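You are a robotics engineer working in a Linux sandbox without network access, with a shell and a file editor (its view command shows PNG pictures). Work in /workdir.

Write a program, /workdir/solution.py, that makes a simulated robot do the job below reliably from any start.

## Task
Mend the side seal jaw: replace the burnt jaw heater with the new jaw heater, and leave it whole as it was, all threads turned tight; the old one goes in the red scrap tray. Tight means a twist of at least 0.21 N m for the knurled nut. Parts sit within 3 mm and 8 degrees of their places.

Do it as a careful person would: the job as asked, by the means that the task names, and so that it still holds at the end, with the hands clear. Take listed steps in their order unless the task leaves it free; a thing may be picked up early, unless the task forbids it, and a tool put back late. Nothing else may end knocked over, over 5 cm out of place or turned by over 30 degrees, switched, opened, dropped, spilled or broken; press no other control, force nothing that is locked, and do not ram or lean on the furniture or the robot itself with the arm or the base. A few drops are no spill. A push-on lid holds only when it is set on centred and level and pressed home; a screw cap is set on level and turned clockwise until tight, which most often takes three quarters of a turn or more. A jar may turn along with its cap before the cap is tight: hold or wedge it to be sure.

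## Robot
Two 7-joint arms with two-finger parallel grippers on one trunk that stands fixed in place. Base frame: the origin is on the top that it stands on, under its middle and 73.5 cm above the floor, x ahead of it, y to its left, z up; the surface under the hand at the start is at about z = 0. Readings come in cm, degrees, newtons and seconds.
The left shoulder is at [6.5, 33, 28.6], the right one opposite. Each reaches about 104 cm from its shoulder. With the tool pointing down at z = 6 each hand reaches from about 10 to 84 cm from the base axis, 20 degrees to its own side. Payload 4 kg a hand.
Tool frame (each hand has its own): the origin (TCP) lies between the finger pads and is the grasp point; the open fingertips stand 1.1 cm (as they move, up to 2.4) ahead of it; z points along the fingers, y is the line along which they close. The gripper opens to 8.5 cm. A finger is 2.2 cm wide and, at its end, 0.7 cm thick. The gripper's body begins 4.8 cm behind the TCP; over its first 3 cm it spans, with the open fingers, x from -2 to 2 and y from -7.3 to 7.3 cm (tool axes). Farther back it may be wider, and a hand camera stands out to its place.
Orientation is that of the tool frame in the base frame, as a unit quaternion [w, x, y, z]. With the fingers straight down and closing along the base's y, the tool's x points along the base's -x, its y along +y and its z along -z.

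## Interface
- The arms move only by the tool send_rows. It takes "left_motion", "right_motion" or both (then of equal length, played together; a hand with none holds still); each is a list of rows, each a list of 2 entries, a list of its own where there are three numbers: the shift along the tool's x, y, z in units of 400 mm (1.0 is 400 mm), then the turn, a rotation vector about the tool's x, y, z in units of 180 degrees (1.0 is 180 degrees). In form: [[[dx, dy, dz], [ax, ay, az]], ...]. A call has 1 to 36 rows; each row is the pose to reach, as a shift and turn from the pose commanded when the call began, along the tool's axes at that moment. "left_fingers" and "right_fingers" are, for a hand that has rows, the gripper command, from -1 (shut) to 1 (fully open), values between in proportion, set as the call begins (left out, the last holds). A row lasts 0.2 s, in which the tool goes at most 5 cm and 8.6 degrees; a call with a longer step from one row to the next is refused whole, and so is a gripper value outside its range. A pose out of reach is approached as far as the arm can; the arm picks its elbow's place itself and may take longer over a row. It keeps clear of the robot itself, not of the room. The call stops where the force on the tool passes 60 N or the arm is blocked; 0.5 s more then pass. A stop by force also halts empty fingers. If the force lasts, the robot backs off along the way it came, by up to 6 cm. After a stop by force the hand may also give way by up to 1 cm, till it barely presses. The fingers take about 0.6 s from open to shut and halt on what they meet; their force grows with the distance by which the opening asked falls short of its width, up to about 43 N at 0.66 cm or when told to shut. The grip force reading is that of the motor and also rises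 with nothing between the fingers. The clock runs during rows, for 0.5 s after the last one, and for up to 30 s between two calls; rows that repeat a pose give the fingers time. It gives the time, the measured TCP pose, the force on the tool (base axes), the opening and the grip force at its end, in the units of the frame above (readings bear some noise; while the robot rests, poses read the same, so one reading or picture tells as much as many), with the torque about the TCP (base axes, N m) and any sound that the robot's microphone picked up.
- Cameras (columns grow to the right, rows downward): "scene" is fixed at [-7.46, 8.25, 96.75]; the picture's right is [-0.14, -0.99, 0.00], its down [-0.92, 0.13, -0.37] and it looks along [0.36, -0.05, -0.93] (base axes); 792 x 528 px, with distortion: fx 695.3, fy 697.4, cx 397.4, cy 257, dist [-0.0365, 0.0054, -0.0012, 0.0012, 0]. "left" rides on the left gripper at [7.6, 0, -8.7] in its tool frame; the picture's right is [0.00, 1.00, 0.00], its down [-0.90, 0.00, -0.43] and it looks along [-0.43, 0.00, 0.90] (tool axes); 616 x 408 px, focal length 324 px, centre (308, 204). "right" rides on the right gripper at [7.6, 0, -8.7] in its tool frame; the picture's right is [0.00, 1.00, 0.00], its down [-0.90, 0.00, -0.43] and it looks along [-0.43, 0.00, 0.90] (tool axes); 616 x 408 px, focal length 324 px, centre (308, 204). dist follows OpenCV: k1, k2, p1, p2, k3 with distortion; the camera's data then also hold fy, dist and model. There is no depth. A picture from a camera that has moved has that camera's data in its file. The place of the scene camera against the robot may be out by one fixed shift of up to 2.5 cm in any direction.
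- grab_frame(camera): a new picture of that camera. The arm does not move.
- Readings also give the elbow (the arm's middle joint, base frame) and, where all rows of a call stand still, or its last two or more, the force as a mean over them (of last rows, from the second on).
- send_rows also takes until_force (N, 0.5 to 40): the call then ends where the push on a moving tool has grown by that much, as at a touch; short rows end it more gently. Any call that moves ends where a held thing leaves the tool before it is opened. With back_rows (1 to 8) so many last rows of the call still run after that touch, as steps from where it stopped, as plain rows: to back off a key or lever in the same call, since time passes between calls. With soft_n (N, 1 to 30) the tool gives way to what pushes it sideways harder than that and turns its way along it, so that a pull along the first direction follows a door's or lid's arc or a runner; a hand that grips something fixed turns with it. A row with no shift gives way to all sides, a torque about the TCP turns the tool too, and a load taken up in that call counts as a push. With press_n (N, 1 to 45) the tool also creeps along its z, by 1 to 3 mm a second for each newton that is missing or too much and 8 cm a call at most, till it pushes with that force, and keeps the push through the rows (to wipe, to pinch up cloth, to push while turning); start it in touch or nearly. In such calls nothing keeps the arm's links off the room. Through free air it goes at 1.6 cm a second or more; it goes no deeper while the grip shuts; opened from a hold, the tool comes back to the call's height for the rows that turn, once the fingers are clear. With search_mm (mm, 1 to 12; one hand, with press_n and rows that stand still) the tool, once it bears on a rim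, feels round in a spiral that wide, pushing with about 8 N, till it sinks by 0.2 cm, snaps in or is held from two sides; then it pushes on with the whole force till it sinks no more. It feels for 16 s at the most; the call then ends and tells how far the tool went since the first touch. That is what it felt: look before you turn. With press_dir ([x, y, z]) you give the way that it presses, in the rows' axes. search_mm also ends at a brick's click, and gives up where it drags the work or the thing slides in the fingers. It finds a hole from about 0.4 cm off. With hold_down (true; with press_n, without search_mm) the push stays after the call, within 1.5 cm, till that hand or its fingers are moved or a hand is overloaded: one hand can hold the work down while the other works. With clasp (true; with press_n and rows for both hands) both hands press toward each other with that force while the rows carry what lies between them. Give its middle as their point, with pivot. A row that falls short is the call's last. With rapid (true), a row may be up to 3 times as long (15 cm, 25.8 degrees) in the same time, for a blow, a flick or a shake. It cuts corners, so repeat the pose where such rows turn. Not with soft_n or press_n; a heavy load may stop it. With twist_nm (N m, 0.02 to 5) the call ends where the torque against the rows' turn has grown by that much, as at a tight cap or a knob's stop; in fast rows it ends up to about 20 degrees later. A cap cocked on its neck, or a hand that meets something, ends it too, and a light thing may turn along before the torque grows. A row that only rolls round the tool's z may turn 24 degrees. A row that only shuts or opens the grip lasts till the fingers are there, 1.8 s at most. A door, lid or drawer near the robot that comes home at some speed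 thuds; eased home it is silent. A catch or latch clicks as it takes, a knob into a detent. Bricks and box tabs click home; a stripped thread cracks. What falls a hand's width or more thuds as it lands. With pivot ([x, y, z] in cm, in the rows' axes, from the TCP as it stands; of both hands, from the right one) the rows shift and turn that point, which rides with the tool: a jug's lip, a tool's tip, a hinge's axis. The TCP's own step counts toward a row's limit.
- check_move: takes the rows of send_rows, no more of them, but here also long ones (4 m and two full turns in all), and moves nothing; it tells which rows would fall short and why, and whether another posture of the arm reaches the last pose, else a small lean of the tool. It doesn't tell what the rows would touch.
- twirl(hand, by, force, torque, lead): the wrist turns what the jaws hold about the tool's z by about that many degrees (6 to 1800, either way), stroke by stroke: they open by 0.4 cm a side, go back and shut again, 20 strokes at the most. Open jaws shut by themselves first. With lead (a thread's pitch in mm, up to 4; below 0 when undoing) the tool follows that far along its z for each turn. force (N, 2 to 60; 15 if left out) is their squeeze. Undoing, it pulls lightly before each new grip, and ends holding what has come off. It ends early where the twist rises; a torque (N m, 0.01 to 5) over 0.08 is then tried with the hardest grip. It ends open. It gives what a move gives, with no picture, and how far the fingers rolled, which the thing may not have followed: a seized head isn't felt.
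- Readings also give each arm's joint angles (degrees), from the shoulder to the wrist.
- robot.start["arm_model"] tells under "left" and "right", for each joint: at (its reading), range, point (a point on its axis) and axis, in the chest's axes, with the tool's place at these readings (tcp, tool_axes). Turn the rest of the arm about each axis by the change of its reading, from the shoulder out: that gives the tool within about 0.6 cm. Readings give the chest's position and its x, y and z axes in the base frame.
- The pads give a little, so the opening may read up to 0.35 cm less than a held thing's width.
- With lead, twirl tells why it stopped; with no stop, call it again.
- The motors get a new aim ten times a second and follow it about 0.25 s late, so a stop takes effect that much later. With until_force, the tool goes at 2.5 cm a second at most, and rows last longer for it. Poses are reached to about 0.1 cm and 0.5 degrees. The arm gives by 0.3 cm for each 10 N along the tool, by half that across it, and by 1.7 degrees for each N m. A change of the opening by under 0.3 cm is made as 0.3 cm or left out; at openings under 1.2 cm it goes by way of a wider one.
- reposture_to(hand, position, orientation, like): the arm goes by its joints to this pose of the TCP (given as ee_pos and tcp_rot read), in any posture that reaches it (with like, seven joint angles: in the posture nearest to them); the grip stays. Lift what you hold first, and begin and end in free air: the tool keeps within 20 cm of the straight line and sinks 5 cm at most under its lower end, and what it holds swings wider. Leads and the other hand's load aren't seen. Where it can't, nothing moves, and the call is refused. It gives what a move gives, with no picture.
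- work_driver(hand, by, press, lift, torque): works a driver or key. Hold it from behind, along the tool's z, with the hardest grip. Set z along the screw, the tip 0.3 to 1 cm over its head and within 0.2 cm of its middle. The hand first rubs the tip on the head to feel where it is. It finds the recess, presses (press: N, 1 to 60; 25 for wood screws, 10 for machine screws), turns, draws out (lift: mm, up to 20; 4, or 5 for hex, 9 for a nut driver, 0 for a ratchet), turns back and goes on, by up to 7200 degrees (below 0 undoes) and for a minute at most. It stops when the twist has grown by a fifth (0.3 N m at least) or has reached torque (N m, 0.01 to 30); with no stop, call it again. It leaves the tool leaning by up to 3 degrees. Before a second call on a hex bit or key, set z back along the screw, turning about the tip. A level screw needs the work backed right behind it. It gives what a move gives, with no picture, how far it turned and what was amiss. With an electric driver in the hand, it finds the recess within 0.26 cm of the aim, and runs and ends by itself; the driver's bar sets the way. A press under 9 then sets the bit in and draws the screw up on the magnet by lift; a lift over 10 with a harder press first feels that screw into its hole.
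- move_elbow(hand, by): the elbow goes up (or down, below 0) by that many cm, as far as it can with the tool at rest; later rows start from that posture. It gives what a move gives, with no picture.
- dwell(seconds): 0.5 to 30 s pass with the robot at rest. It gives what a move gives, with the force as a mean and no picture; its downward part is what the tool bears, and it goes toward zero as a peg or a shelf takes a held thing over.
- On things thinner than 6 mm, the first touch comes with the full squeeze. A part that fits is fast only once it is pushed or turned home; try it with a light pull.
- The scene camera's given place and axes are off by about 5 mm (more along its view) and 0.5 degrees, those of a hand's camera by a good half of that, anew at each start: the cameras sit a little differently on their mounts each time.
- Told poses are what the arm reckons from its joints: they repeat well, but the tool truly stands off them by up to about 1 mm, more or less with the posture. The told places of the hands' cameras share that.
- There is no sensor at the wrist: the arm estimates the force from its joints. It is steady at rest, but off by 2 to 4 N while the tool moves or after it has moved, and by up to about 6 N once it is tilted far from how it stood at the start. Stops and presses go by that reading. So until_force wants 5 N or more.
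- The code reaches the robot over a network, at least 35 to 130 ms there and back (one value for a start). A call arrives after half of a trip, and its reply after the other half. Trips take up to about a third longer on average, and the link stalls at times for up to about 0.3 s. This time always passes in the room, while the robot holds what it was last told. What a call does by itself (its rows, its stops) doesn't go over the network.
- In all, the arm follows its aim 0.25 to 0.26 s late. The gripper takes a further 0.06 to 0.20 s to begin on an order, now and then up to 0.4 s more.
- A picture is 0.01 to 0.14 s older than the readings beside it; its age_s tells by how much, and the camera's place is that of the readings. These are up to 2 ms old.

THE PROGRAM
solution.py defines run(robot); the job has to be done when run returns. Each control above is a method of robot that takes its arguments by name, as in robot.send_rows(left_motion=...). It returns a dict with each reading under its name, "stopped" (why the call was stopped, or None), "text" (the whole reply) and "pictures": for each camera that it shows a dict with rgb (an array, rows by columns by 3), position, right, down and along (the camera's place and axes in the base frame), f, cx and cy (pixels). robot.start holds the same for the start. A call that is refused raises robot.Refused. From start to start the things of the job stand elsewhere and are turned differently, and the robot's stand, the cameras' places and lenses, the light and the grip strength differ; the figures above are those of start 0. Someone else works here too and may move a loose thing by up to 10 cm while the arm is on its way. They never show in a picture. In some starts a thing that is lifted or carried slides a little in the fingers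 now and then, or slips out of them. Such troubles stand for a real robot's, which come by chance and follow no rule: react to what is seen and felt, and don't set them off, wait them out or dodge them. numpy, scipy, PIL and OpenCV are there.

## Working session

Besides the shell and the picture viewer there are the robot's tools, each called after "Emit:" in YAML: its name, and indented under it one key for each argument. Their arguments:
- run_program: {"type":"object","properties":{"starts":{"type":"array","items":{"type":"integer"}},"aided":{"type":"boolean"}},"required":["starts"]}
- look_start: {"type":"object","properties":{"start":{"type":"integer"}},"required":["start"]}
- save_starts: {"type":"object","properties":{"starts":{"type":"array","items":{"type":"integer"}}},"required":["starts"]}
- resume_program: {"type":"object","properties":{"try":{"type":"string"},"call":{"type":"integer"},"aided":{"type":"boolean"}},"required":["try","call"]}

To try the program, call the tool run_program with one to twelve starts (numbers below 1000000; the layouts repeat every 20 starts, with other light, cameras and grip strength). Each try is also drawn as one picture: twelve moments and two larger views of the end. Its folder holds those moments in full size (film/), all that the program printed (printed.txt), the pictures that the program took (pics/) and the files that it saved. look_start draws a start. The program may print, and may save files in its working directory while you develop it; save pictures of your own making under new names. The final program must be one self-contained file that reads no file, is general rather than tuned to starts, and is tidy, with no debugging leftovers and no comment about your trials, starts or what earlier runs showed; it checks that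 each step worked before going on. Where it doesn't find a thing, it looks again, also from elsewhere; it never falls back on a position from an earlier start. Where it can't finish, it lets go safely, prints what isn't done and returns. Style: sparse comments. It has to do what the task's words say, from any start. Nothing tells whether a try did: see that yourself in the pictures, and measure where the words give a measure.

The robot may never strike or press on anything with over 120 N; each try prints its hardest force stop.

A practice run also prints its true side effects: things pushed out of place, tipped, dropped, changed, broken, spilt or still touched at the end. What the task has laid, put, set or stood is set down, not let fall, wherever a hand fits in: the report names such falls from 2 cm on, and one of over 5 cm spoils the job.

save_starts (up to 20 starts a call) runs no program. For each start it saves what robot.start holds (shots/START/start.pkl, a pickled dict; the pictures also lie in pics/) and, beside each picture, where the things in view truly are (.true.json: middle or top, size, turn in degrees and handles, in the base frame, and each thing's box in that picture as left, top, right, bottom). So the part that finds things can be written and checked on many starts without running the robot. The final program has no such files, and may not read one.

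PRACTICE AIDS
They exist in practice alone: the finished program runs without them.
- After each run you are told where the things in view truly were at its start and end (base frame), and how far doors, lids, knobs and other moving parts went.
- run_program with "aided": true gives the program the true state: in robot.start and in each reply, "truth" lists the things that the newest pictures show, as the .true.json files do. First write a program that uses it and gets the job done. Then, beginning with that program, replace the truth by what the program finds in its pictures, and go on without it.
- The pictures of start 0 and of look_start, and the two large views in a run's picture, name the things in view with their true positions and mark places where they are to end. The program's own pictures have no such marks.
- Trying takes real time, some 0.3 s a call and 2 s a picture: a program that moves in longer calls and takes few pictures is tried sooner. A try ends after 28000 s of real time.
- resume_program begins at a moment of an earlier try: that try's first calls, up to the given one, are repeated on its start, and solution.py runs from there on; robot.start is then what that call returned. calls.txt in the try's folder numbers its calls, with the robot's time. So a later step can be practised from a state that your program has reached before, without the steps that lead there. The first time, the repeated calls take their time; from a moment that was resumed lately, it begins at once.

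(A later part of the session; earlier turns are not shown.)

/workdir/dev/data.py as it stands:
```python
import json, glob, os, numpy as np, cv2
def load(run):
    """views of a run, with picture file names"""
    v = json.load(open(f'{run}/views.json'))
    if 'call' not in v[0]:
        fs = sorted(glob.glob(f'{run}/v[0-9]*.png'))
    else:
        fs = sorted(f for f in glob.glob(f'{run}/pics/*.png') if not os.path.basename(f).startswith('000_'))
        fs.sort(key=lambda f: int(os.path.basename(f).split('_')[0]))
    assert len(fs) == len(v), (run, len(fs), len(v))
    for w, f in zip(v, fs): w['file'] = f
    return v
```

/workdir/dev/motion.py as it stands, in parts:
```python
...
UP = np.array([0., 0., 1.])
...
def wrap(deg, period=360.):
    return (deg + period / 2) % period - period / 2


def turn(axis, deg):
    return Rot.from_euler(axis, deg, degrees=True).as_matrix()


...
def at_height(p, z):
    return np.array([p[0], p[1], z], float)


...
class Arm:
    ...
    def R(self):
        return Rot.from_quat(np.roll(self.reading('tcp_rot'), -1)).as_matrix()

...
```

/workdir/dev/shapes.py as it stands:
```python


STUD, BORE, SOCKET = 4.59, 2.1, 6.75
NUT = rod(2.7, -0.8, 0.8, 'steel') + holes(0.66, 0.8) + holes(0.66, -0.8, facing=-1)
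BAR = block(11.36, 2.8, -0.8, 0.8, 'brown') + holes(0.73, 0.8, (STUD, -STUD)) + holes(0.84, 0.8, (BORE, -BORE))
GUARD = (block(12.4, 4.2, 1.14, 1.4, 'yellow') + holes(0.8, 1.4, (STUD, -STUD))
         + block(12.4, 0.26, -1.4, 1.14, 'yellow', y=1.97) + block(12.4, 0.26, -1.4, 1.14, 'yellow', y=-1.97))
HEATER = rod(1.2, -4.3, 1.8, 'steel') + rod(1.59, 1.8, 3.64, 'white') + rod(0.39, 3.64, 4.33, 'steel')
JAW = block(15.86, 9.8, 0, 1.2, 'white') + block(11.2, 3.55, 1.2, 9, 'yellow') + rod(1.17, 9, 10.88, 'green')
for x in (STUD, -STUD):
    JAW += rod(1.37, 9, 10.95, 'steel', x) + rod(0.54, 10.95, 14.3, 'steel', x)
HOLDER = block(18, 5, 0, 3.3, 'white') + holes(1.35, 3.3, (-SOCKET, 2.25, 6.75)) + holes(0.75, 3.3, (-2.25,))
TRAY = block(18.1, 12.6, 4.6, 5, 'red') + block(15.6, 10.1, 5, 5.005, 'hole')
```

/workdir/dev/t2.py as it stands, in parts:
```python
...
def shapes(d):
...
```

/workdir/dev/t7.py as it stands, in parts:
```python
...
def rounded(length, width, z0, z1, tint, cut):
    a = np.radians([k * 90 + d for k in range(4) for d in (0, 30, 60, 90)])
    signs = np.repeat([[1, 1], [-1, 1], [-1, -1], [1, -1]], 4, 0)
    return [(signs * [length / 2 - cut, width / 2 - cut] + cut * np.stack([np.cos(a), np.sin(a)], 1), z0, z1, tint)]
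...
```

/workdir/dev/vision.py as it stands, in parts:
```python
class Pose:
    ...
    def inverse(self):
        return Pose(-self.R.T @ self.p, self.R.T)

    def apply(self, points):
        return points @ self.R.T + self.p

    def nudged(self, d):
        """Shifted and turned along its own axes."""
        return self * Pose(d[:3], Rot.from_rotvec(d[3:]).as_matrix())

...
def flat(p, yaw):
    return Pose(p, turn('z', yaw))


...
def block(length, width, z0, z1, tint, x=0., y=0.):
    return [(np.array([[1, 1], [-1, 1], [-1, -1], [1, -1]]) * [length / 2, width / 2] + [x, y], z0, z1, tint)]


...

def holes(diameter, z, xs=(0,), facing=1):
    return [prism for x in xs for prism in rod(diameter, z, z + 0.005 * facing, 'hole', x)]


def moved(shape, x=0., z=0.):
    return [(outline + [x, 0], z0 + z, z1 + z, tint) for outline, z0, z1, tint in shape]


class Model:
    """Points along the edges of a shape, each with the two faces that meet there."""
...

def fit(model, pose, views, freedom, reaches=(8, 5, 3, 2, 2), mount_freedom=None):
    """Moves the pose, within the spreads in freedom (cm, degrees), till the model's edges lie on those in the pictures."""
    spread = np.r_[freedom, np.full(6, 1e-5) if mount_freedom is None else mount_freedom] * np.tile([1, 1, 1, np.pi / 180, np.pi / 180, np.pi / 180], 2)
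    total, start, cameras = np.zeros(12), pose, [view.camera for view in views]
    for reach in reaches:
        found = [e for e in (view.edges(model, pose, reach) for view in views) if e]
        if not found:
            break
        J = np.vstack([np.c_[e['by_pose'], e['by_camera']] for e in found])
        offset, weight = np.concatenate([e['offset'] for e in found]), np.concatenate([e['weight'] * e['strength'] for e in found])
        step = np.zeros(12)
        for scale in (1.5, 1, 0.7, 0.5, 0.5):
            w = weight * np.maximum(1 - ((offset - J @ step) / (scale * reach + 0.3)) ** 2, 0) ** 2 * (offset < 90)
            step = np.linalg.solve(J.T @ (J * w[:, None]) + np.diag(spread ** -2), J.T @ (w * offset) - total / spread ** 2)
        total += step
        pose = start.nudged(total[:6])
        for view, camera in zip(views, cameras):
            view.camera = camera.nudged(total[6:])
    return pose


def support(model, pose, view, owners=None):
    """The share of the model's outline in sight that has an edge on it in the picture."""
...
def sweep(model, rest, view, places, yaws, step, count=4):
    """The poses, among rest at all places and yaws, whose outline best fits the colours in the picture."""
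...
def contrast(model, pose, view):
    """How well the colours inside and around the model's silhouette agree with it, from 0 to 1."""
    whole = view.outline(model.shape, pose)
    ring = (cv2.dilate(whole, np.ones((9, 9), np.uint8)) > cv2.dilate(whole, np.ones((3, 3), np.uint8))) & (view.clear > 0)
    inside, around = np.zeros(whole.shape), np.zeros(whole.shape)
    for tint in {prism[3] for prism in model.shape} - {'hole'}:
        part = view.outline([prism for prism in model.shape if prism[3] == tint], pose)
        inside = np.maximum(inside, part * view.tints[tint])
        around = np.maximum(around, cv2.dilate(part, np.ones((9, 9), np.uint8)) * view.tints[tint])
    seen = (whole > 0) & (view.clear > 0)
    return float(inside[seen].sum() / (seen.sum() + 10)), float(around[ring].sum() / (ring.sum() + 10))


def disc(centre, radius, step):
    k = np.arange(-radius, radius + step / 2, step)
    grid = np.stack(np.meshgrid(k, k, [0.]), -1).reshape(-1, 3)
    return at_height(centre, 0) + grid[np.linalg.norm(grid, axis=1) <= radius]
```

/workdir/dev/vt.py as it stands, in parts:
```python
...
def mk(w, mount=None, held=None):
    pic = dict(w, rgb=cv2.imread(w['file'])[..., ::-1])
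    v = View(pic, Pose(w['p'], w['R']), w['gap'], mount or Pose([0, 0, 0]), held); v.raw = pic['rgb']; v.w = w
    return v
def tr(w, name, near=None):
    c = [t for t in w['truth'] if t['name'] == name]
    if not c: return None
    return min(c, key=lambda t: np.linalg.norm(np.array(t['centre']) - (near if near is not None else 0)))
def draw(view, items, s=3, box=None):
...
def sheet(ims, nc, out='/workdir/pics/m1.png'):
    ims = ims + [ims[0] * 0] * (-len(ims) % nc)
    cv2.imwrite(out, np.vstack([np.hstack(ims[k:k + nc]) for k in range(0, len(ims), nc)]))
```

View /workdir/pics/m1.png

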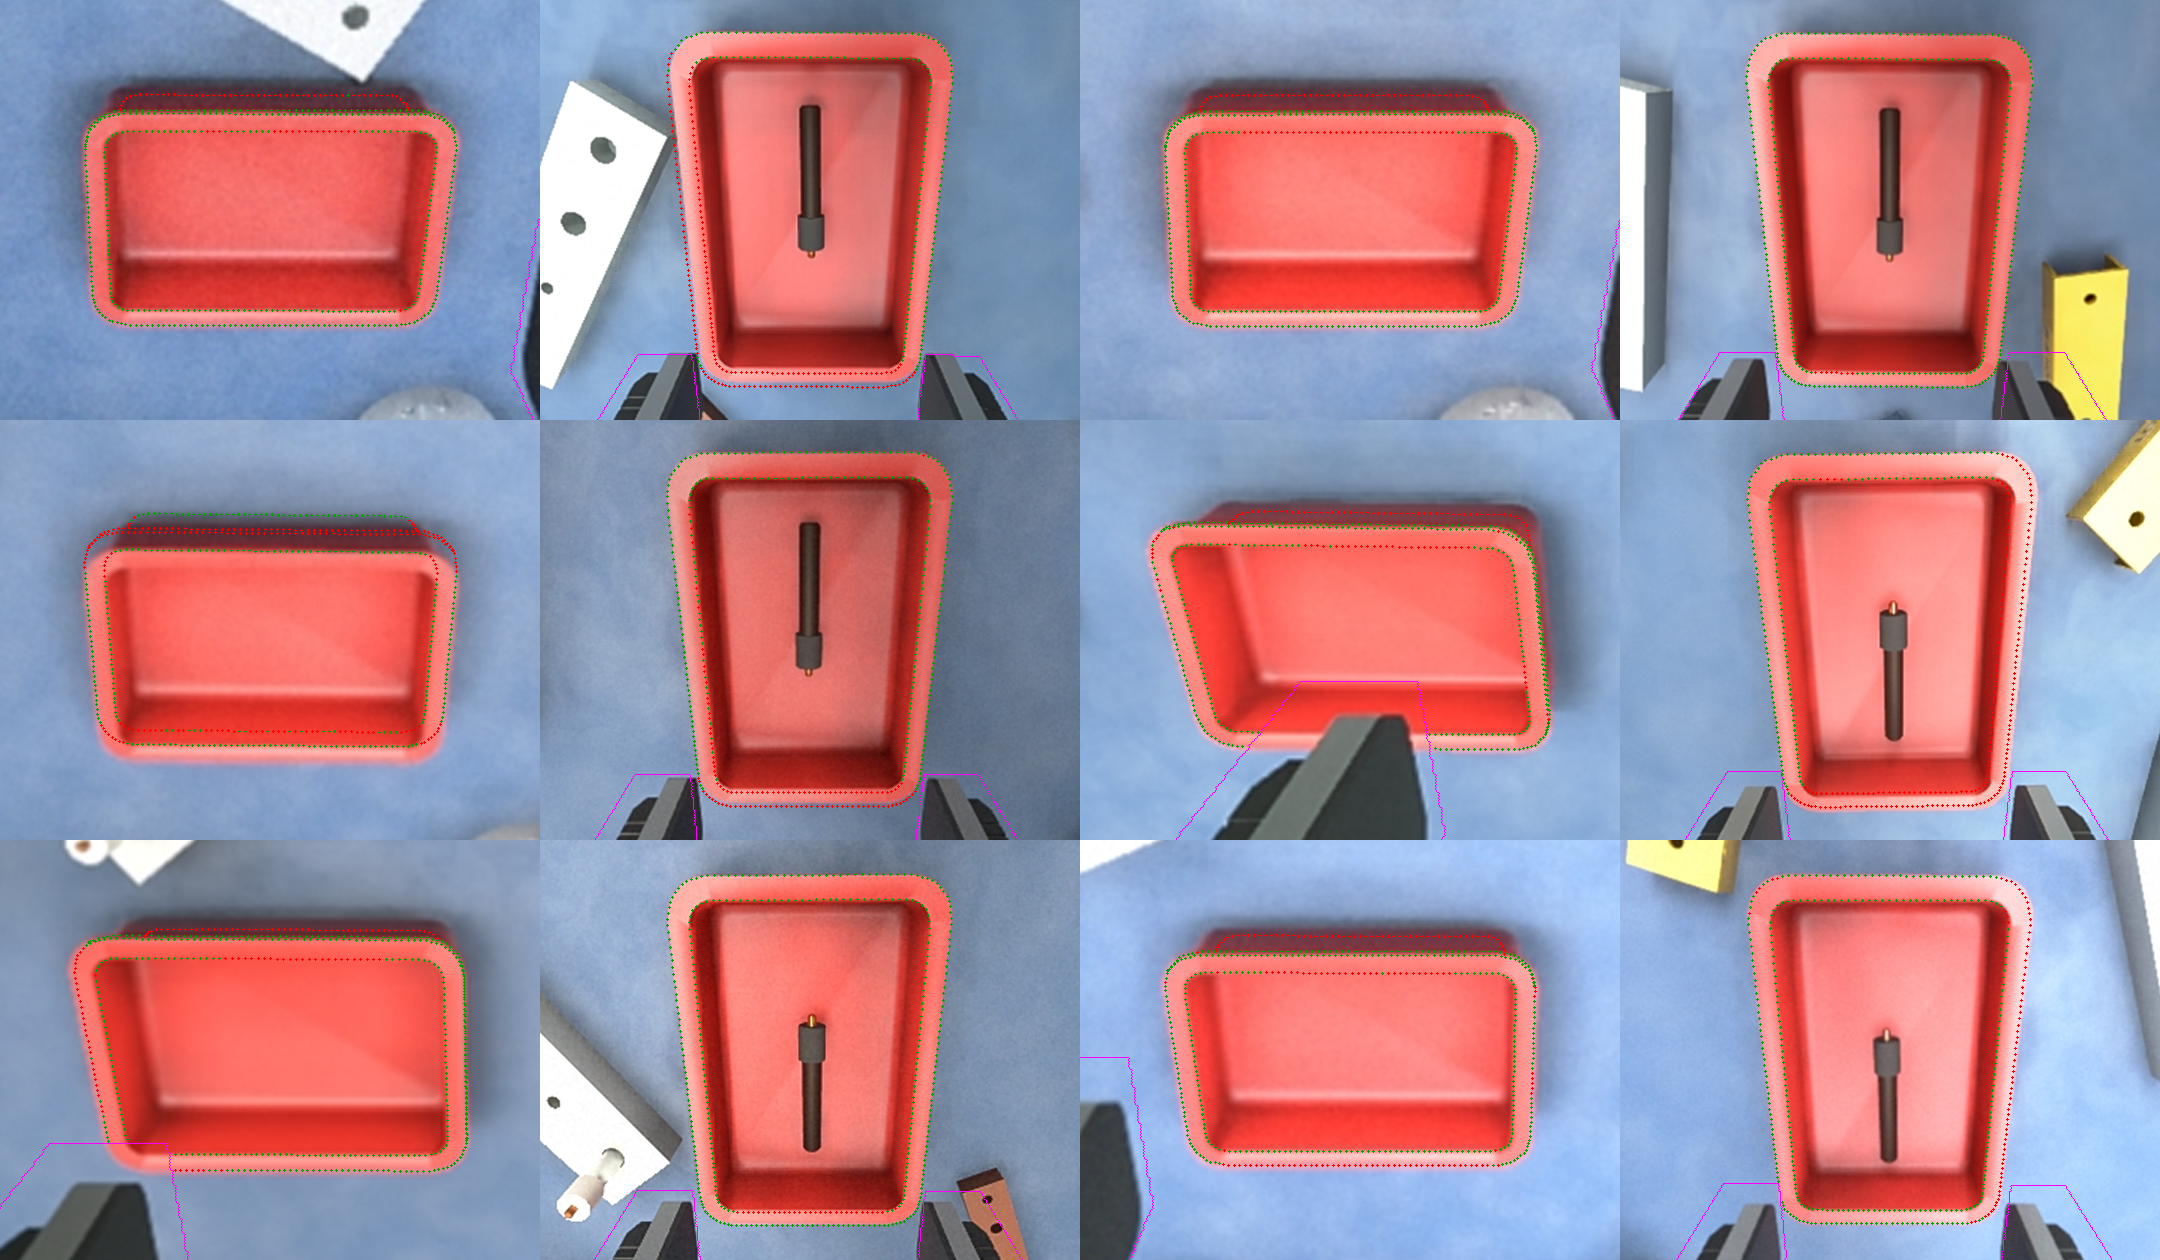

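```bash
cd /workdir; python3 - <<'EOF'
s = open('dev/vision.py').read()
s = s.replace("""def holes(diameter""", """def rounded(length, width, z0, z1, tint, radius):
    a = np.radians([90 * k + d for k in range(4) for d in (0, 30, 60, 90)])
    centres = np.repeat(block(length - 2 * radius, width - 2 * radius, z0, z1, tint)[0][0], 4, axis=0)
    return [(centres + radius * np.stack([np.cos(a), np.sin(a)], 1), z0, z1, tint)]


def holes(diameter""")
open('dev/vision.py', 'w').write(s)
s = open('dev/shapes.py').read()
s = s[:s.index('TRAY =')] + "TRAY = rounded(18.1, 12.6, 4.6, 5, 'red', 1.8) + rounded(16.2, 10.7, 5, 5.005, 'hole', 1) + rounded(17, 11.5, 0, 4.6, 'red', 1.3)\n"
open('dev/shapes.py', 'w').write(s)
EOF
cat > dev/t8.py <<'EOF'
exec(open('/workdir/dev/vt.py').read())
import functools, pickle, os
SH = {'knurled nut': NUT, 'heat guard': GUARD, 'terminal bar': BAR, 'jaw heater': HEATER, 'burnt jaw heater': [(o, a, b, 'dark') for o, a, b, _ in HEATER]}
MD = {k: Model(v) for k, v in SH.items()}
@functools.cache
def asm(key): return Model(JAW + [p for n, x, z in key for p in moved(SH[n], x, z)])
def jaw_of(w):
    t = tr(w, 'side seal jaw'); return flat(at_height(t['centre'], 0), t['yaw'])
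def jaw_model(w, held=None):
    J = jaw_of(w); key = []
    for t in w['truth']:
        if t['name'] in SH and t['centre'][2] > 6:
            q = J.inverse().apply(np.array(t['centre']))
            if abs(q[1]) < .4 and not (w['gap'] < 4.3 and np.linalg.norm(np.array(t['centre'])[:2] - w['p'][:2]) < 1 and t['name'] == held):
                n = t['name']; x = {'knurled nut': STUD, 'heat guard': 0, 'terminal bar': 0}.get(n, BORE) * np.sign(q[0])
                key.append((n, x, {'knurled nut': 14.3 if q[2] > 14 else 13.7, 'heat guard': 11.5, 'terminal bar': 11.8}.get(n, 7.2)))
    return asm(tuple(sorted(key)))
def mount_of(V):
    c = V[2:6]; vs = [mk(w) for w in c]; m = jaw_model(c[0])
    fit(m, jaw_of(c[0]), vs, [1, 1, .01, .01, .01, 3], (10, 8, 6, 4, 3, 2, 2), [.4, .4, .4, .5, .5, .5])
    return vs[0].told.inverse() * vs[0].camera
PLANAR = [1, 1, .01, .01, .01, 5]
def cands(m, guess, v, step, yaws, radius=13):
    rest = Pose([0, 0, guess.p[2]])
    ps = [guess] + sweep(m, rest, v, disc(guess.p, radius, step), yaws, step, 3)
    ps = [fit(m, p, [v], PLANAR) for p in ps]
    return [(p, support(m, p, v), *contrast(m, p, v)) for p in ps]
def stat(name, a):
    a = np.array(a); print(f'{name:26s} n={len(a)} min', a.min(0), 'mean', a.mean(0), 'max', a.max(0))
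RUNS = sorted(glob.glob('/workdir/runs/011_*'))
EOF
cat > dev/t9.py <<'EOF'
exec(open('/workdir/dev/t8.py').read())
from collections import defaultdict
good, bad = defaultdict(list), defaultdict(list)
HOL = Model(HOLDER + moved(HEATER, -SOCKET, 5)); TR = Model(TRAY)
for r in RUNS:
    V = data.load(r); mount = mount_of(V); t0 = time.time()
    for w in V[5:]:
        tag = w['tag']
        if tag in ('jaw', 'bare', 'nut loose') and tr(w, 'side seal jaw'): m, T, step, yaws = jaw_model(w), jaw_of(w), 0.6, np.arange(0, 180, 7.5)
        elif tag.startswith('table:'):
            n = tag[6:]; t = tr(w, n, np.array(w['p'])); m, T = MD[n], flat(t['centre'], t['yaw']); step, yaws = (0.4, np.array([0.])) if 'nut' in n else (0.5, np.arange(0, 180, 7.5))
        elif tag == 'holder': t = tr(w, 'heater holder'); m, T, step, yaws = HOL, flat(at_height(t['centre'], 0), t['yaw']), 0.6, np.arange(0, 360, 7.5)
        elif tag == 'tray done': t = tr(w, 'scrap tray'); m, T, step, yaws = TR, flat(at_height(t['centre'], 0), t['yaw']), 0.6, np.arange(0, 180, 7.5)
        else: continue
        v = mk(w, mount); guess = T.nudged(np.array([3, 2, 0, 0, 0, .3]))
        cs = sorted(cands(m, guess, v, step, yaws), key=lambda c: -(c[1] + c[2] - c[3]))
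        if 'nut' in tag and 'table' in tag:
            others = [np.array(t['centre']) for t in w['truth'] if t['name'] == 'knurled nut' and np.linalg.norm(t['centre'] - T.p) > 1]
            cs = [c for c in cs if all(np.linalg.norm(c[0].p - o) > 2 for o in others)]
        p = cs[0][0]; d = Pose(T.p, w['R']).inverse().apply(p.p)
        good[tag].append([*cs[0][1:], d[0], d[1], 0 if 'knurled' in tag else wrap(p.yaw - T.yaw, 180)])
        if np.linalg.norm(d) > 0.25: print(r[-8:], tag, w['file'][-14:], good[tag][-1])
        b = [c for c in cs if np.linalg.norm(c[0].p - T.p) > 0.7]
        if b: bad[tag].append([*b[0][1:], b[0][1] + b[0][2] - b[0][3]])
    print(r, time.time() - t0)
for k in good: stat(k, good[k]); stat('   false', bad[k])
EOF
python3 dev/t9.py
```

```text
/workdir/runs/011_start0 6.104979515075684
/workdir/runs/011_start10 7.686206340789795
_start11 nut loose s/346_left.png [0.4362442646540236, 0.9273822520614454, 0.28586304003686286, np.float64(-1.0343015109358902), np.float64(0.5369861137774663), 0.6108298608219798]
/workdir/runs/011_start11 6.275390148162842
/workdir/runs/011_start13 7.924856901168823
_start14 nut loose s/354_left.png [0.5047066559618176, 0.9349448567348717, 0.26616401853300314, np.float64(-1.090416065373212), np.float64(0.2240819282989417), -0.05156813671334248]
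/workdir/runs/011_start14 7.2518556118011475
/workdir/runs/011_start16 7.314293622970581
_start17 nut loose s/356_left.png [0.6487724579196475, 0.8641939744094895, 0.19660952139636265, np.float64(1.1473175675075993), np.float64(-0.7605166163824482), -0.31033778598674644]
/workdir/runs/011_start17 6.802141189575195
/workdir/runs/011_start18 6.338900566101074
_start19 jaw s/398_left.png [0.4746931037666001, 0.7911553679228636, 0.4238515312559681, np.float64(2.8223134971233907), np.float64(-0.0010140094083226359), -0.08796417870780715]
/workdir/runs/011_start19 6.857962369918823
_start26 holder s/238_left.png [0.4105759197282636, 0.8239014076554196, 0.001170863273407054, np.float64(-1.1880394110358807), np.float64(-0.6718186782437385), -0.13182610150758478]
/workdir/runs/011_start26 6.207798957824707
1_start7 nut loose /361_right.png [0.0796422196195486, 0.8024116826113973, 0.3152748888426708, np.float64(-1.0487518010669943), np.float64(0.017649530273647684), 13.65278222782581]
1_start7 table:knurled nut /408_right.png [0.2601494052544972, 0.6794420065788123, 0.543324717051453, np.float64(6.018232180226237), np.float64(7.105604216167585), 0]
/workdir/runs/011_start7 6.218944311141968
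/workdir/runs/011_start8 4.175958633422852
jaw                        n=93 min [ 0.47  0.79  0.03 -0.07 -0.14 -0.74] mean [ 0.8   0.96  0.14  0.06 -0.01 -0.02] max [0.93 0.99 0.42 2.82 0.13 0.79]
   false                   n=93 min [0.15 0.7  0.13 0.57] mean [0.46 0.82 0.23 1.05] max [0.6  0.9  0.42 1.31]
table:knurled nut          n=44 min [ 0.26  0.58  0.   -0.07 -0.1   0.  ] mean [0.72 0.7  0.03 0.16 0.15 0.  ] max [0.87 0.87 0.54 6.02 7.11 0.  ]
   false                   n=44 min [ 0.04  0.    0.   -0.08] mean [0.18 0.54 0.35 0.37] max [0.31 0.99 0.65 0.68]
table:heat guard           n=25 min [ 0.9   0.91  0.05 -0.05 -0.09 -0.54] mean [ 0.94  0.99  0.15  0.02 -0.    0.05] max [0.95 1.   0.32 0.11 0.08 0.5 ]
   false                   n=25 min [0.45 0.77 0.16 0.99] mean [0.49 0.88 0.29 1.08] max [0.56 0.95 0.43 1.2 ]
table:terminal bar         n=24 min [ 0.96  0.98  0.01 -0.03 -0.08 -0.41] mean [0.98 0.98 0.05 0.03 0.01 0.  ] max [0.98 0.99 0.13 0.13 0.07 0.69]
   false                   n=24 min [0.46 0.84 0.11 1.08] mean [0.49 0.9  0.17 1.22] max [0.52 0.94 0.25 1.33]
bare                       n=24 min [ 0.79  0.9   0.04 -0.04 -0.11 -0.69] mean [ 0.87  0.94  0.14  0.03 -0.01  0.03] max [0.9  0.97 0.34 0.09 0.1  0.52]
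   false                   n=24 min [0.33 0.74 0.16 0.79] mean [0.38 0.79 0.25 0.92] max [0.44 0.85 0.33 1.01]
tray done                  n=12 min [ 0.75  0.83  0.09 -0.06 -0.08 -0.32] mean [ 0.81  0.93  0.16  0.06 -0.   -0.04] max [0.98 0.98 0.33 0.15 0.08 0.91]
   false                   n=12 min [0.49 0.77 0.28 0.98] mean [0.53 0.87 0.34 1.06] max [0.66 0.94 0.48 1.21]
holder                     n=24 min [ 0.41  0.77  0.   -1.19 -0.67 -0.34] mean [ 0.83  0.85  0.03 -0.02 -0.03  0.11] max [0.95 0.96 0.23 0.14 0.08 0.84]
   false                   n=24 min [0.24 0.67 0.   0.69] mean [0.48 0.78 0.12 1.14] max [0.62 0.85 0.28 1.45]
nut loose                  n=21 min [ 0.08  0.8   0.01 -1.09 -0.76 -0.65] mean [ 0.6   0.92  0.14 -0.09  0.    0.67] max [ 0.77  0.96  0.41  1.15  0.54 13.65]
   false                   n=21 min [0.07 0.65 0.08 0.43] mean [0.29 0.78 0.27 0.8 ] max [0.65 0.93 0.47 1.32]
```

```bash
cd /workdir; python3 - <<'EOF'
s = open('dev/vision.py').read()
s = s.replace("""    return float(inside[seen].sum() / (seen.sum() + 10)), float(around[ring].sum() / (ring.sum() + 10))
""", """    return float(inside[seen].sum() / (seen.sum() + 10) - around[ring].sum() / (ring.sum() + 10))


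def rating(model, pose, views):
    return float(np.mean([0.65 * support(model, pose, view) + 0.35 * contrast(model, pose, view) for view in views]))


def best_fit(model, guesses, views, freedom, jumps=()):
    \"\"\"The best of the fits from all guesses, tried again from small jumps away; with its rating.\"\"\"
    best = (None, 0.)
    for _ in range(3):
        before = best[1]
        for guess in guesses:
            pose = fit(model, guess, views, freedom)
            best = max(best, (pose, rating(model, pose, views)), key=lambda found: found[1])
        if best[1] < before + 0.03:
            break
        guesses = [Pose(best[0].p + sign * jump, best[0].R) for jump in jumps for sign in (1, -1)]
    return best
""")
s = s.replace("reaches=(8, 5, 3, 2, 2)", "reaches=(10, 6, 4, 2, 2)")
open('dev/vision.py', 'w').write(s)
EOF
cat > dev/t9.py <<'EOF'
exec(open('/workdir/dev/t8.py').read())
from collections import defaultdict
good, bad = defaultdict(list), defaultdict(list)
HOL = Model(HOLDER + moved(HEATER, -SOCKET, 5)); TR = Model(TRAY)
rng = np.random.default_rng(0)
for r in RUNS:
    V = data.load(r); mount = mount_of(V); t0 = time.time()
    for w in V[5:]:
        tag = w['tag']
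        if tag in ('jaw', 'bare', 'nut loose') and tr(w, 'side seal jaw'): m, T, step, yaws = jaw_model(w), jaw_of(w), 0.6, np.arange(0, 180, 7.5)
        elif tag.startswith('table:'):
            n = tag[6:]; t = tr(w, n, np.array(w['p'])); m, T = MD[n], flat(t['centre'], t['yaw']); step, yaws = (0.4, np.array([0.])) if 'nut' in n else (0.5, np.arange(0, 180, 7.5))
        elif tag == 'holder': t = tr(w, 'heater holder'); m, T, step, yaws = HOL, flat(at_height(t['centre'], 0), t['yaw']), 0.6, np.arange(0, 360, 7.5)
        elif tag == 'tray done': t = tr(w, 'scrap tray'); m, T, step, yaws = TR, flat(at_height(t['centre'], 0), t['yaw']), 0.6, np.arange(0, 180, 7.5)
        else: continue
        if np.linalg.norm((T.p - w['p'])[:2]) > 9: continue
        v = mk(w, mount); places = disc(T.p + rng.normal(0, 2, 3), 13, step)
        if 'nut' in tag and 'table' in tag:
            for t in w['truth']:
                if t['name'] == 'knurled nut' and np.linalg.norm(t['centre'] - T.p) > 1: places = places[np.linalg.norm(places - at_height(t['centre'], 0), axis=1) > 2.5]
        p, sc = best_fit(m, sweep(m, Pose([0, 0, T.p[2]]), v, places, yaws, step, 3), [v], PLANAR, 1.2 * np.array(w['R']).T[:2])
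        d = Pose(T.p, w['R']).inverse().apply(p.p)
        good[tag].append([sc, support(m, p, v), contrast(m, p, v), d[0], d[1], 0 if 'knurled' in tag else wrap(p.yaw - T.yaw, 180)])
        if np.linalg.norm(d) > 0.25: print(r[-8:], tag, w['file'][-14:], np.array(good[tag][-1]))
        b = [fit(m, T.nudged(np.r_[rng.normal(0, 2, 2), 0, 0, 0, rng.normal(0, .1)]), [v], PLANAR) for k in range(2)]
        bad[tag] += [[rating(m, q, [v])] for q in b if np.linalg.norm(q.p - T.p) > 0.3]
    print(r, time.time() - t0)
for k in good: stat(k, good[k]); stat('   false', bad[k])
EOF
python3 dev/t9.py
```

```text
/workdir/runs/011_start0 9.412483930587769
/workdir/runs/011_start10 11.129671335220337
_start11 nut loose s/346_left.png [ 0.51  0.44  0.64 -1.03  0.54  0.61]
/workdir/runs/011_start11 9.779230833053589
/workdir/runs/011_start13 11.470937013626099
/workdir/runs/011_start14 10.99775743484497
/workdir/runs/011_start16 10.007757663726807
/workdir/runs/011_start17 10.73136854171753
/workdir/runs/011_start18 9.610279321670532
/workdir/runs/011_start19 10.503044843673706
/workdir/runs/011_start26 9.805224418640137
1_start7 nut loose /361_right.png [ 0.54  0.47  0.66 -2.67  0.46 -0.13]
/workdir/runs/011_start7 9.459341287612915
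/workdir/runs/011_start8 6.798891067504883
jaw                        n=93 min [ 0.65  0.59  0.57 -0.07 -0.14 -0.74] mean [ 0.81  0.81  0.82  0.02 -0.01 -0.02] max [0.92 0.93 0.93 0.12 0.13 0.77]
   false                   n=178 min [0.03] mean [0.22] max [0.65]
table:knurled nut          n=43 min [ 0.61  0.6   0.49 -0.07 -0.1   0.  ] mean [ 0.72  0.74  0.69  0.03 -0.02  0.  ] max [0.86 0.87 0.84 0.1  0.07 0.  ]
   false                   n=82 min [-0.02] mean [0.07] max [0.43]
table:heat guard           n=25 min [ 0.84  0.9   0.67 -0.05 -0.09 -0.54] mean [ 0.9   0.94  0.84  0.02 -0.    0.05] max [0.93 0.95 0.93 0.11 0.08 0.5 ]
   false                   n=43 min [-0.03] mean [0.26] max [0.64]
table:terminal bar         n=24 min [ 0.92  0.96  0.85 -0.03 -0.08 -0.41] mean [0.96 0.98 0.94 0.03 0.01 0.  ] max [0.98 0.98 0.98 0.13 0.07 0.69]
   false                   n=45 min [-0.01] mean [0.18] max [0.64]
bare                       n=24 min [ 0.78  0.79  0.58 -0.04 -0.11 -0.69] mean [ 0.84  0.87  0.8   0.03 -0.01  0.03] max [0.89 0.9  0.9  0.09 0.1  0.52]
   false                   n=46 min [0.07] mean [0.23] max [0.59]
tray done                  n=12 min [ 0.75  0.75  0.65 -0.06 -0.08 -0.31] mean [ 0.8   0.81  0.78  0.06 -0.   -0.04] max [0.93 0.98 0.85 0.14 0.08 0.9 ]
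   false                   n=22 min [0.18] mean [0.3] max [0.62]
holder                     n=24 min [ 0.77  0.77  0.57 -0.04 -0.07 -0.33] mean [ 0.86  0.87  0.83  0.03 -0.    0.11] max [0.92 0.95 0.94 0.14 0.08 0.84]
   false                   n=43 min [-0.03] mean [0.21] max [0.66]
nut loose                  n=21 min [ 0.51  0.44  0.55 -2.67 -0.11 -0.65] mean [ 0.68  0.62  0.79 -0.17  0.05  0.01] max [0.79 0.77 0.91 0.1  0.54 0.8 ]
   false                   n=38 min [0.09] mean [0.27] max [0.63]
```

```bash
cd /workdir; cat > dev/t10.py <<'EOF'
exec(open('/workdir/dev/t8.py').read())
from collections import defaultdict
res = defaultdict(list)
GRIP = {'knurled nut': 1.8, 'heat guard': 2.15, 'terminal bar': 1.75, 'jaw heater': 4.4, 'burnt jaw heater': 4.4}
for r in RUNS:
    V = data.load(r); mount = mount_of(V)
    for w in V[5:]:
        tag = w['tag']
        if not tag.startswith(('held:', 'over:')) or w['gap'] < 1: continue
        n = {'heater': 'jaw heater', 'burnt': 'burnt jaw heater'}.get(tag[5:], tag[5:])
        v = mk(w, mount); t = tr(w, n, v.tool.p - 3 * UP); m = MD[n]
        if t is None: continue
        T = v.tool.inverse().apply(np.array(t['centre']))
        gs = [v.tool * Pose([0, 0, GRIP[n] + dz], turn('x', 180)) for dz in (-0.4, 0, 0.4, 0.8, 1.2)]
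        out = []
        for fr in ([.1, .05, .5, .01, .01, .01], [.1, .05, .5, .01, 1, .01]):
            p, sc = best_fit(m, gs, [v], fr); g = v.tool.inverse() * p
            tilt = np.degrees(np.arctan2(g.R[0, 2], -g.R[2, 2])); out += [sc, *(g.p - T), tilt]
        res[n].append(out + [support(m, p, v)])
        if np.abs(out[1:4]).max() > 0.25: print(r[-8:], tag, w['file'][-14:], np.array(out), T)
        if tag.startswith('over'):
            v = mk(w, mount, (m, g)); J = jaw_of(w) if tr(w, 'side seal jaw') else None
            if J is None: continue
            jm = jaw_model(w, n); q = fit(jm, J.nudged(np.array([.1, .1, 0, 0, 0, .01])), [v], [.5, .5, .01, .01, .01, 2], (6, 4, 2, 2))
            d = Pose(J.p, w['R']).inverse().apply(q.p); q2 = fit(jm, J.nudged(np.array([4, 0, 0, 0, 0, .01])), [v], [.5, .5, .01, .01, .01, 2], (6, 4, 2, 2))
            res['jaw over ' + n].append([rating(jm, q, [v]), support(jm, q, v), d[0], d[1], wrap(q.yaw - J.yaw), rating(jm, q2, [v])])
for k in res: stat(k, res[k])
EOF
python3 dev/t10.py
```

```text
_start16 held:knurled nut /153_right.png [ 0.63 -0.2   0.03  0.29  0.    0.64 -0.21  0.03  0.31  0.08] [ 0.19 -0.    1.81]
_start16 over:heater /255_right.png [ 0.4  -0.01  0.01  0.3  -0.    0.4   0.02  0.02  0.16  0.34] [-0.   -0.06  4.38]
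_start17 held:heat guard s/315_left.png [  0.15  -9.78  23.65 -17.15  -0.     0.15  -9.76  23.65 -17.18  -0.11] [  9.92 -23.64  20.67]
_start17 over:heat guard s/319_left.png [  0.14 -19.7   18.4  -31.36   0.     0.14 -19.74  18.37 -31.28   0.77] [ 19.64 -18.41  33.31]
_start26 held:heater s/244_left.png [ 0.31 -0.02 -0.02  0.29  0.    0.32 -0.01 -0.02  0.23  0.5 ] [-0.   -0.05  4.46]
knurled nut                n=88 min [ 0.43 -0.2  -0.12 -0.05 -0.    0.42 -0.21 -0.12 -0.08 -1.2   0.52] mean [ 0.57 -0.09 -0.    0.12 -0.    0.57 -0.06 -0.    0.09 -0.54  0.62] max [0.68 0.02 0.11 0.29 0.   0.66 0.07 0.11 0.31 0.35 0.73]
heat guard                 n=48 min [  0.14 -19.7   -0.11 -31.36  -0.     0.14 -19.74  -0.11 -31.28  -1.85   0.18] mean [ 0.76 -0.61  0.87 -0.97  0.    0.77 -0.62  0.86 -0.95  0.28  0.79] max [ 0.93  0.1  23.65  0.19  0.    0.93  0.08 23.65  0.15  1.41  0.96]
terminal bar               n=48 min [ 0.6  -0.08 -0.12 -0.1  -0.    0.6  -0.08 -0.12 -0.1  -0.33  0.67] mean [ 0.83  0.02 -0.02 -0.01  0.    0.83  0.02 -0.02  0.    0.1   0.89] max [0.98 0.13 0.07 0.09 0.   0.98 0.12 0.07 0.1  0.69 0.97]
burnt jaw heater           n=12 min [ 0.48 -0.15 -0.11  0.02  0.    0.48 -0.14 -0.11 -0.07  0.22  0.53] mean [ 0.57 -0.06 -0.01  0.12  0.    0.57 -0.05 -0.01  0.08  0.4   0.62] max [0.62 0.   0.05 0.25 0.   0.62 0.   0.05 0.25 0.57 0.71]
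jaw heater                 n=34 min [ 0.31 -0.15 -0.08 -0.15 -0.    0.32 -0.14 -0.08 -0.18 -0.27  0.45] mean [ 0.45  0.02 -0.    0.04  0.    0.46  0.01 -0.    0.01  0.6   0.6 ] max [0.55 0.2  0.11 0.3  0.   0.56 0.13 0.12 0.23 1.26 0.71]
jaw over terminal bar      n=12 min [ 0.78  0.89 -0.04 -0.09 -0.72  0.3 ] mean [ 0.88  0.94  0.02 -0.01  0.03  0.48] max [0.93 0.97 0.09 0.1  0.5  0.66]
jaw over heat guard        n=12 min [ 0.74  0.77 -0.06 -0.06 -0.72 -0.12] mean [ 0.86  0.91  0.03 -0.    0.08  0.22] max [0.93 0.97 0.08 0.07 1.18 0.46]
jaw over knurled nut       n=21 min [ 0.67  0.58 -0.14 -0.07 -0.66  0.34] mean [ 0.81  0.78 -0.01  0.02 -0.08  0.41] max [0.91 0.92 0.09 0.13 0.53 0.52]
jaw over jaw heater        n=11 min [ 0.71  0.76 -0.03 -0.13 -0.74  0.33] mean [ 0.81  0.85  0.03 -0.02  0.05  0.46] max [0.89 0.92 0.08 0.11 0.57 0.56]
```

```bash
cd /workdir; cat > dev/t11.py <<'EOF'
exec(open('/workdir/dev/t8.py').read())
ims = []; ims2 = []
for r in RUNS[:8]:
    V = data.load(r); mount = mount_of(V)
    w = [w for w in V if w['tag'] == 'held:knurled nut'][2]; v = mk(w, mount); t = tr(w, 'knurled nut', v.tool.p); m = MD['knurled nut']
    ims.append(draw(v, [(m, flat(t['centre'], 0))], s=4, box=(120, 120)))
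    w = [w for w in V if w['tag'] == 'nut loose'][0]; v = mk(w, mount); m = jaw_model(w); p = fit(m, jaw_of(w), [v], PLANAR, (3, 2, 2))
    ims2.append(cv2.resize(draw(v, [(m, p)], s=2), (960, 636))); print(rating(m, p, [v]), [t for t in w['truth'] if 'nut' in t['name']])
sheet(ims, 4); sheet(ims2[:4], 2, '/workdir/pics/m2.png')
EOF
python3 dev/t11.py | cut -c1-200
```

```text
0.8918557124253859 [{'name': 'knurled nut', 'centre': [21.0, 0.0, 0.8], 'size': [2.8, 2.8, 1.6], 'yaw': 71.0, 'tilt': 0, 'foot_top_z': [0.0, 1.6]}, {'name': 'knurled nut', 'centre': [30.8, 10.3, 14.3]
0.8098523596814475 [{'name': 'knurled nut', 'centre': [38.1, 17.0, 0.8], 'size': [2.8, 2.8, 1.6], 'yaw': 54.0, 'tilt': 0, 'foot_top_z': [0.0, 1.6]}, {'name': 'knurled nut', 'centre': [24.9, -1.4, 14.3
0.7649898388133063 [{'name': 'knurled nut', 'centre': [35.0, -0.1, 0.8], 'size': [2.8, 2.8, 1.6], 'yaw': 32.0, 'tilt': 0, 'foot_top_z': [0.0, 1.6]}, {'name': 'knurled nut', 'centre': [23.8, 9.5, 14.3]
0.8260924712584063 [{'name': 'knurled nut', 'centre': [43.0, 22.0, 0.8], 'size': [2.8, 2.8, 1.6], 'yaw': 101.0, 'tilt': 0, 'foot_top_z': [0.0, 1.6]}, {'name': 'knurled nut', 'centre': [29.2, 25.8, 14.
0.7966035768911202 [{'name': 'knurled nut', 'centre': [25.0, 12.0, 0.8], 'size': [2.8, 2.8, 1.6], 'yaw': 0.0, 'tilt': 0, 'foot_top_z': [0.0, 1.6]}, {'name': 'knurled nut', 'centre': [28.4, 26.1, 14.3]
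0.8092134656467911 [{'name': 'knurled nut', 'centre': [40.1, 20.2, 0.8], 'size': [2.8, 2.8, 1.6], 'yaw': 42.0, 'tilt': 0, 'foot_top_z': [0.0, 1.6]}, {'name': 'knurled nut', 'centre': [22.2, 14.7, 14.3
0.8518690644516359 [{'name': 'knurled nut', 'centre': [34.0, 30.0, 0.8], 'size': [2.8, 2.8, 1.6], 'yaw': 71.0, 'tilt': 0, 'foot_top_z': [0.0, 1.6]}, {'name': 'knurled nut', 'centre': [31.2, 7.3, 14.3]
0.7559222319509648 [{'name': 'knurled nut', 'centre': [31.9, 47.0, 0.8], 'size': [2.8, 2.8, 1.6], 'yaw': 156.0, 'tilt': 0, 'foot_top_z': [0.0, 1.6]}, {'name': 'knurled nut', 'centre': [33.7, 26.6, 14.
```

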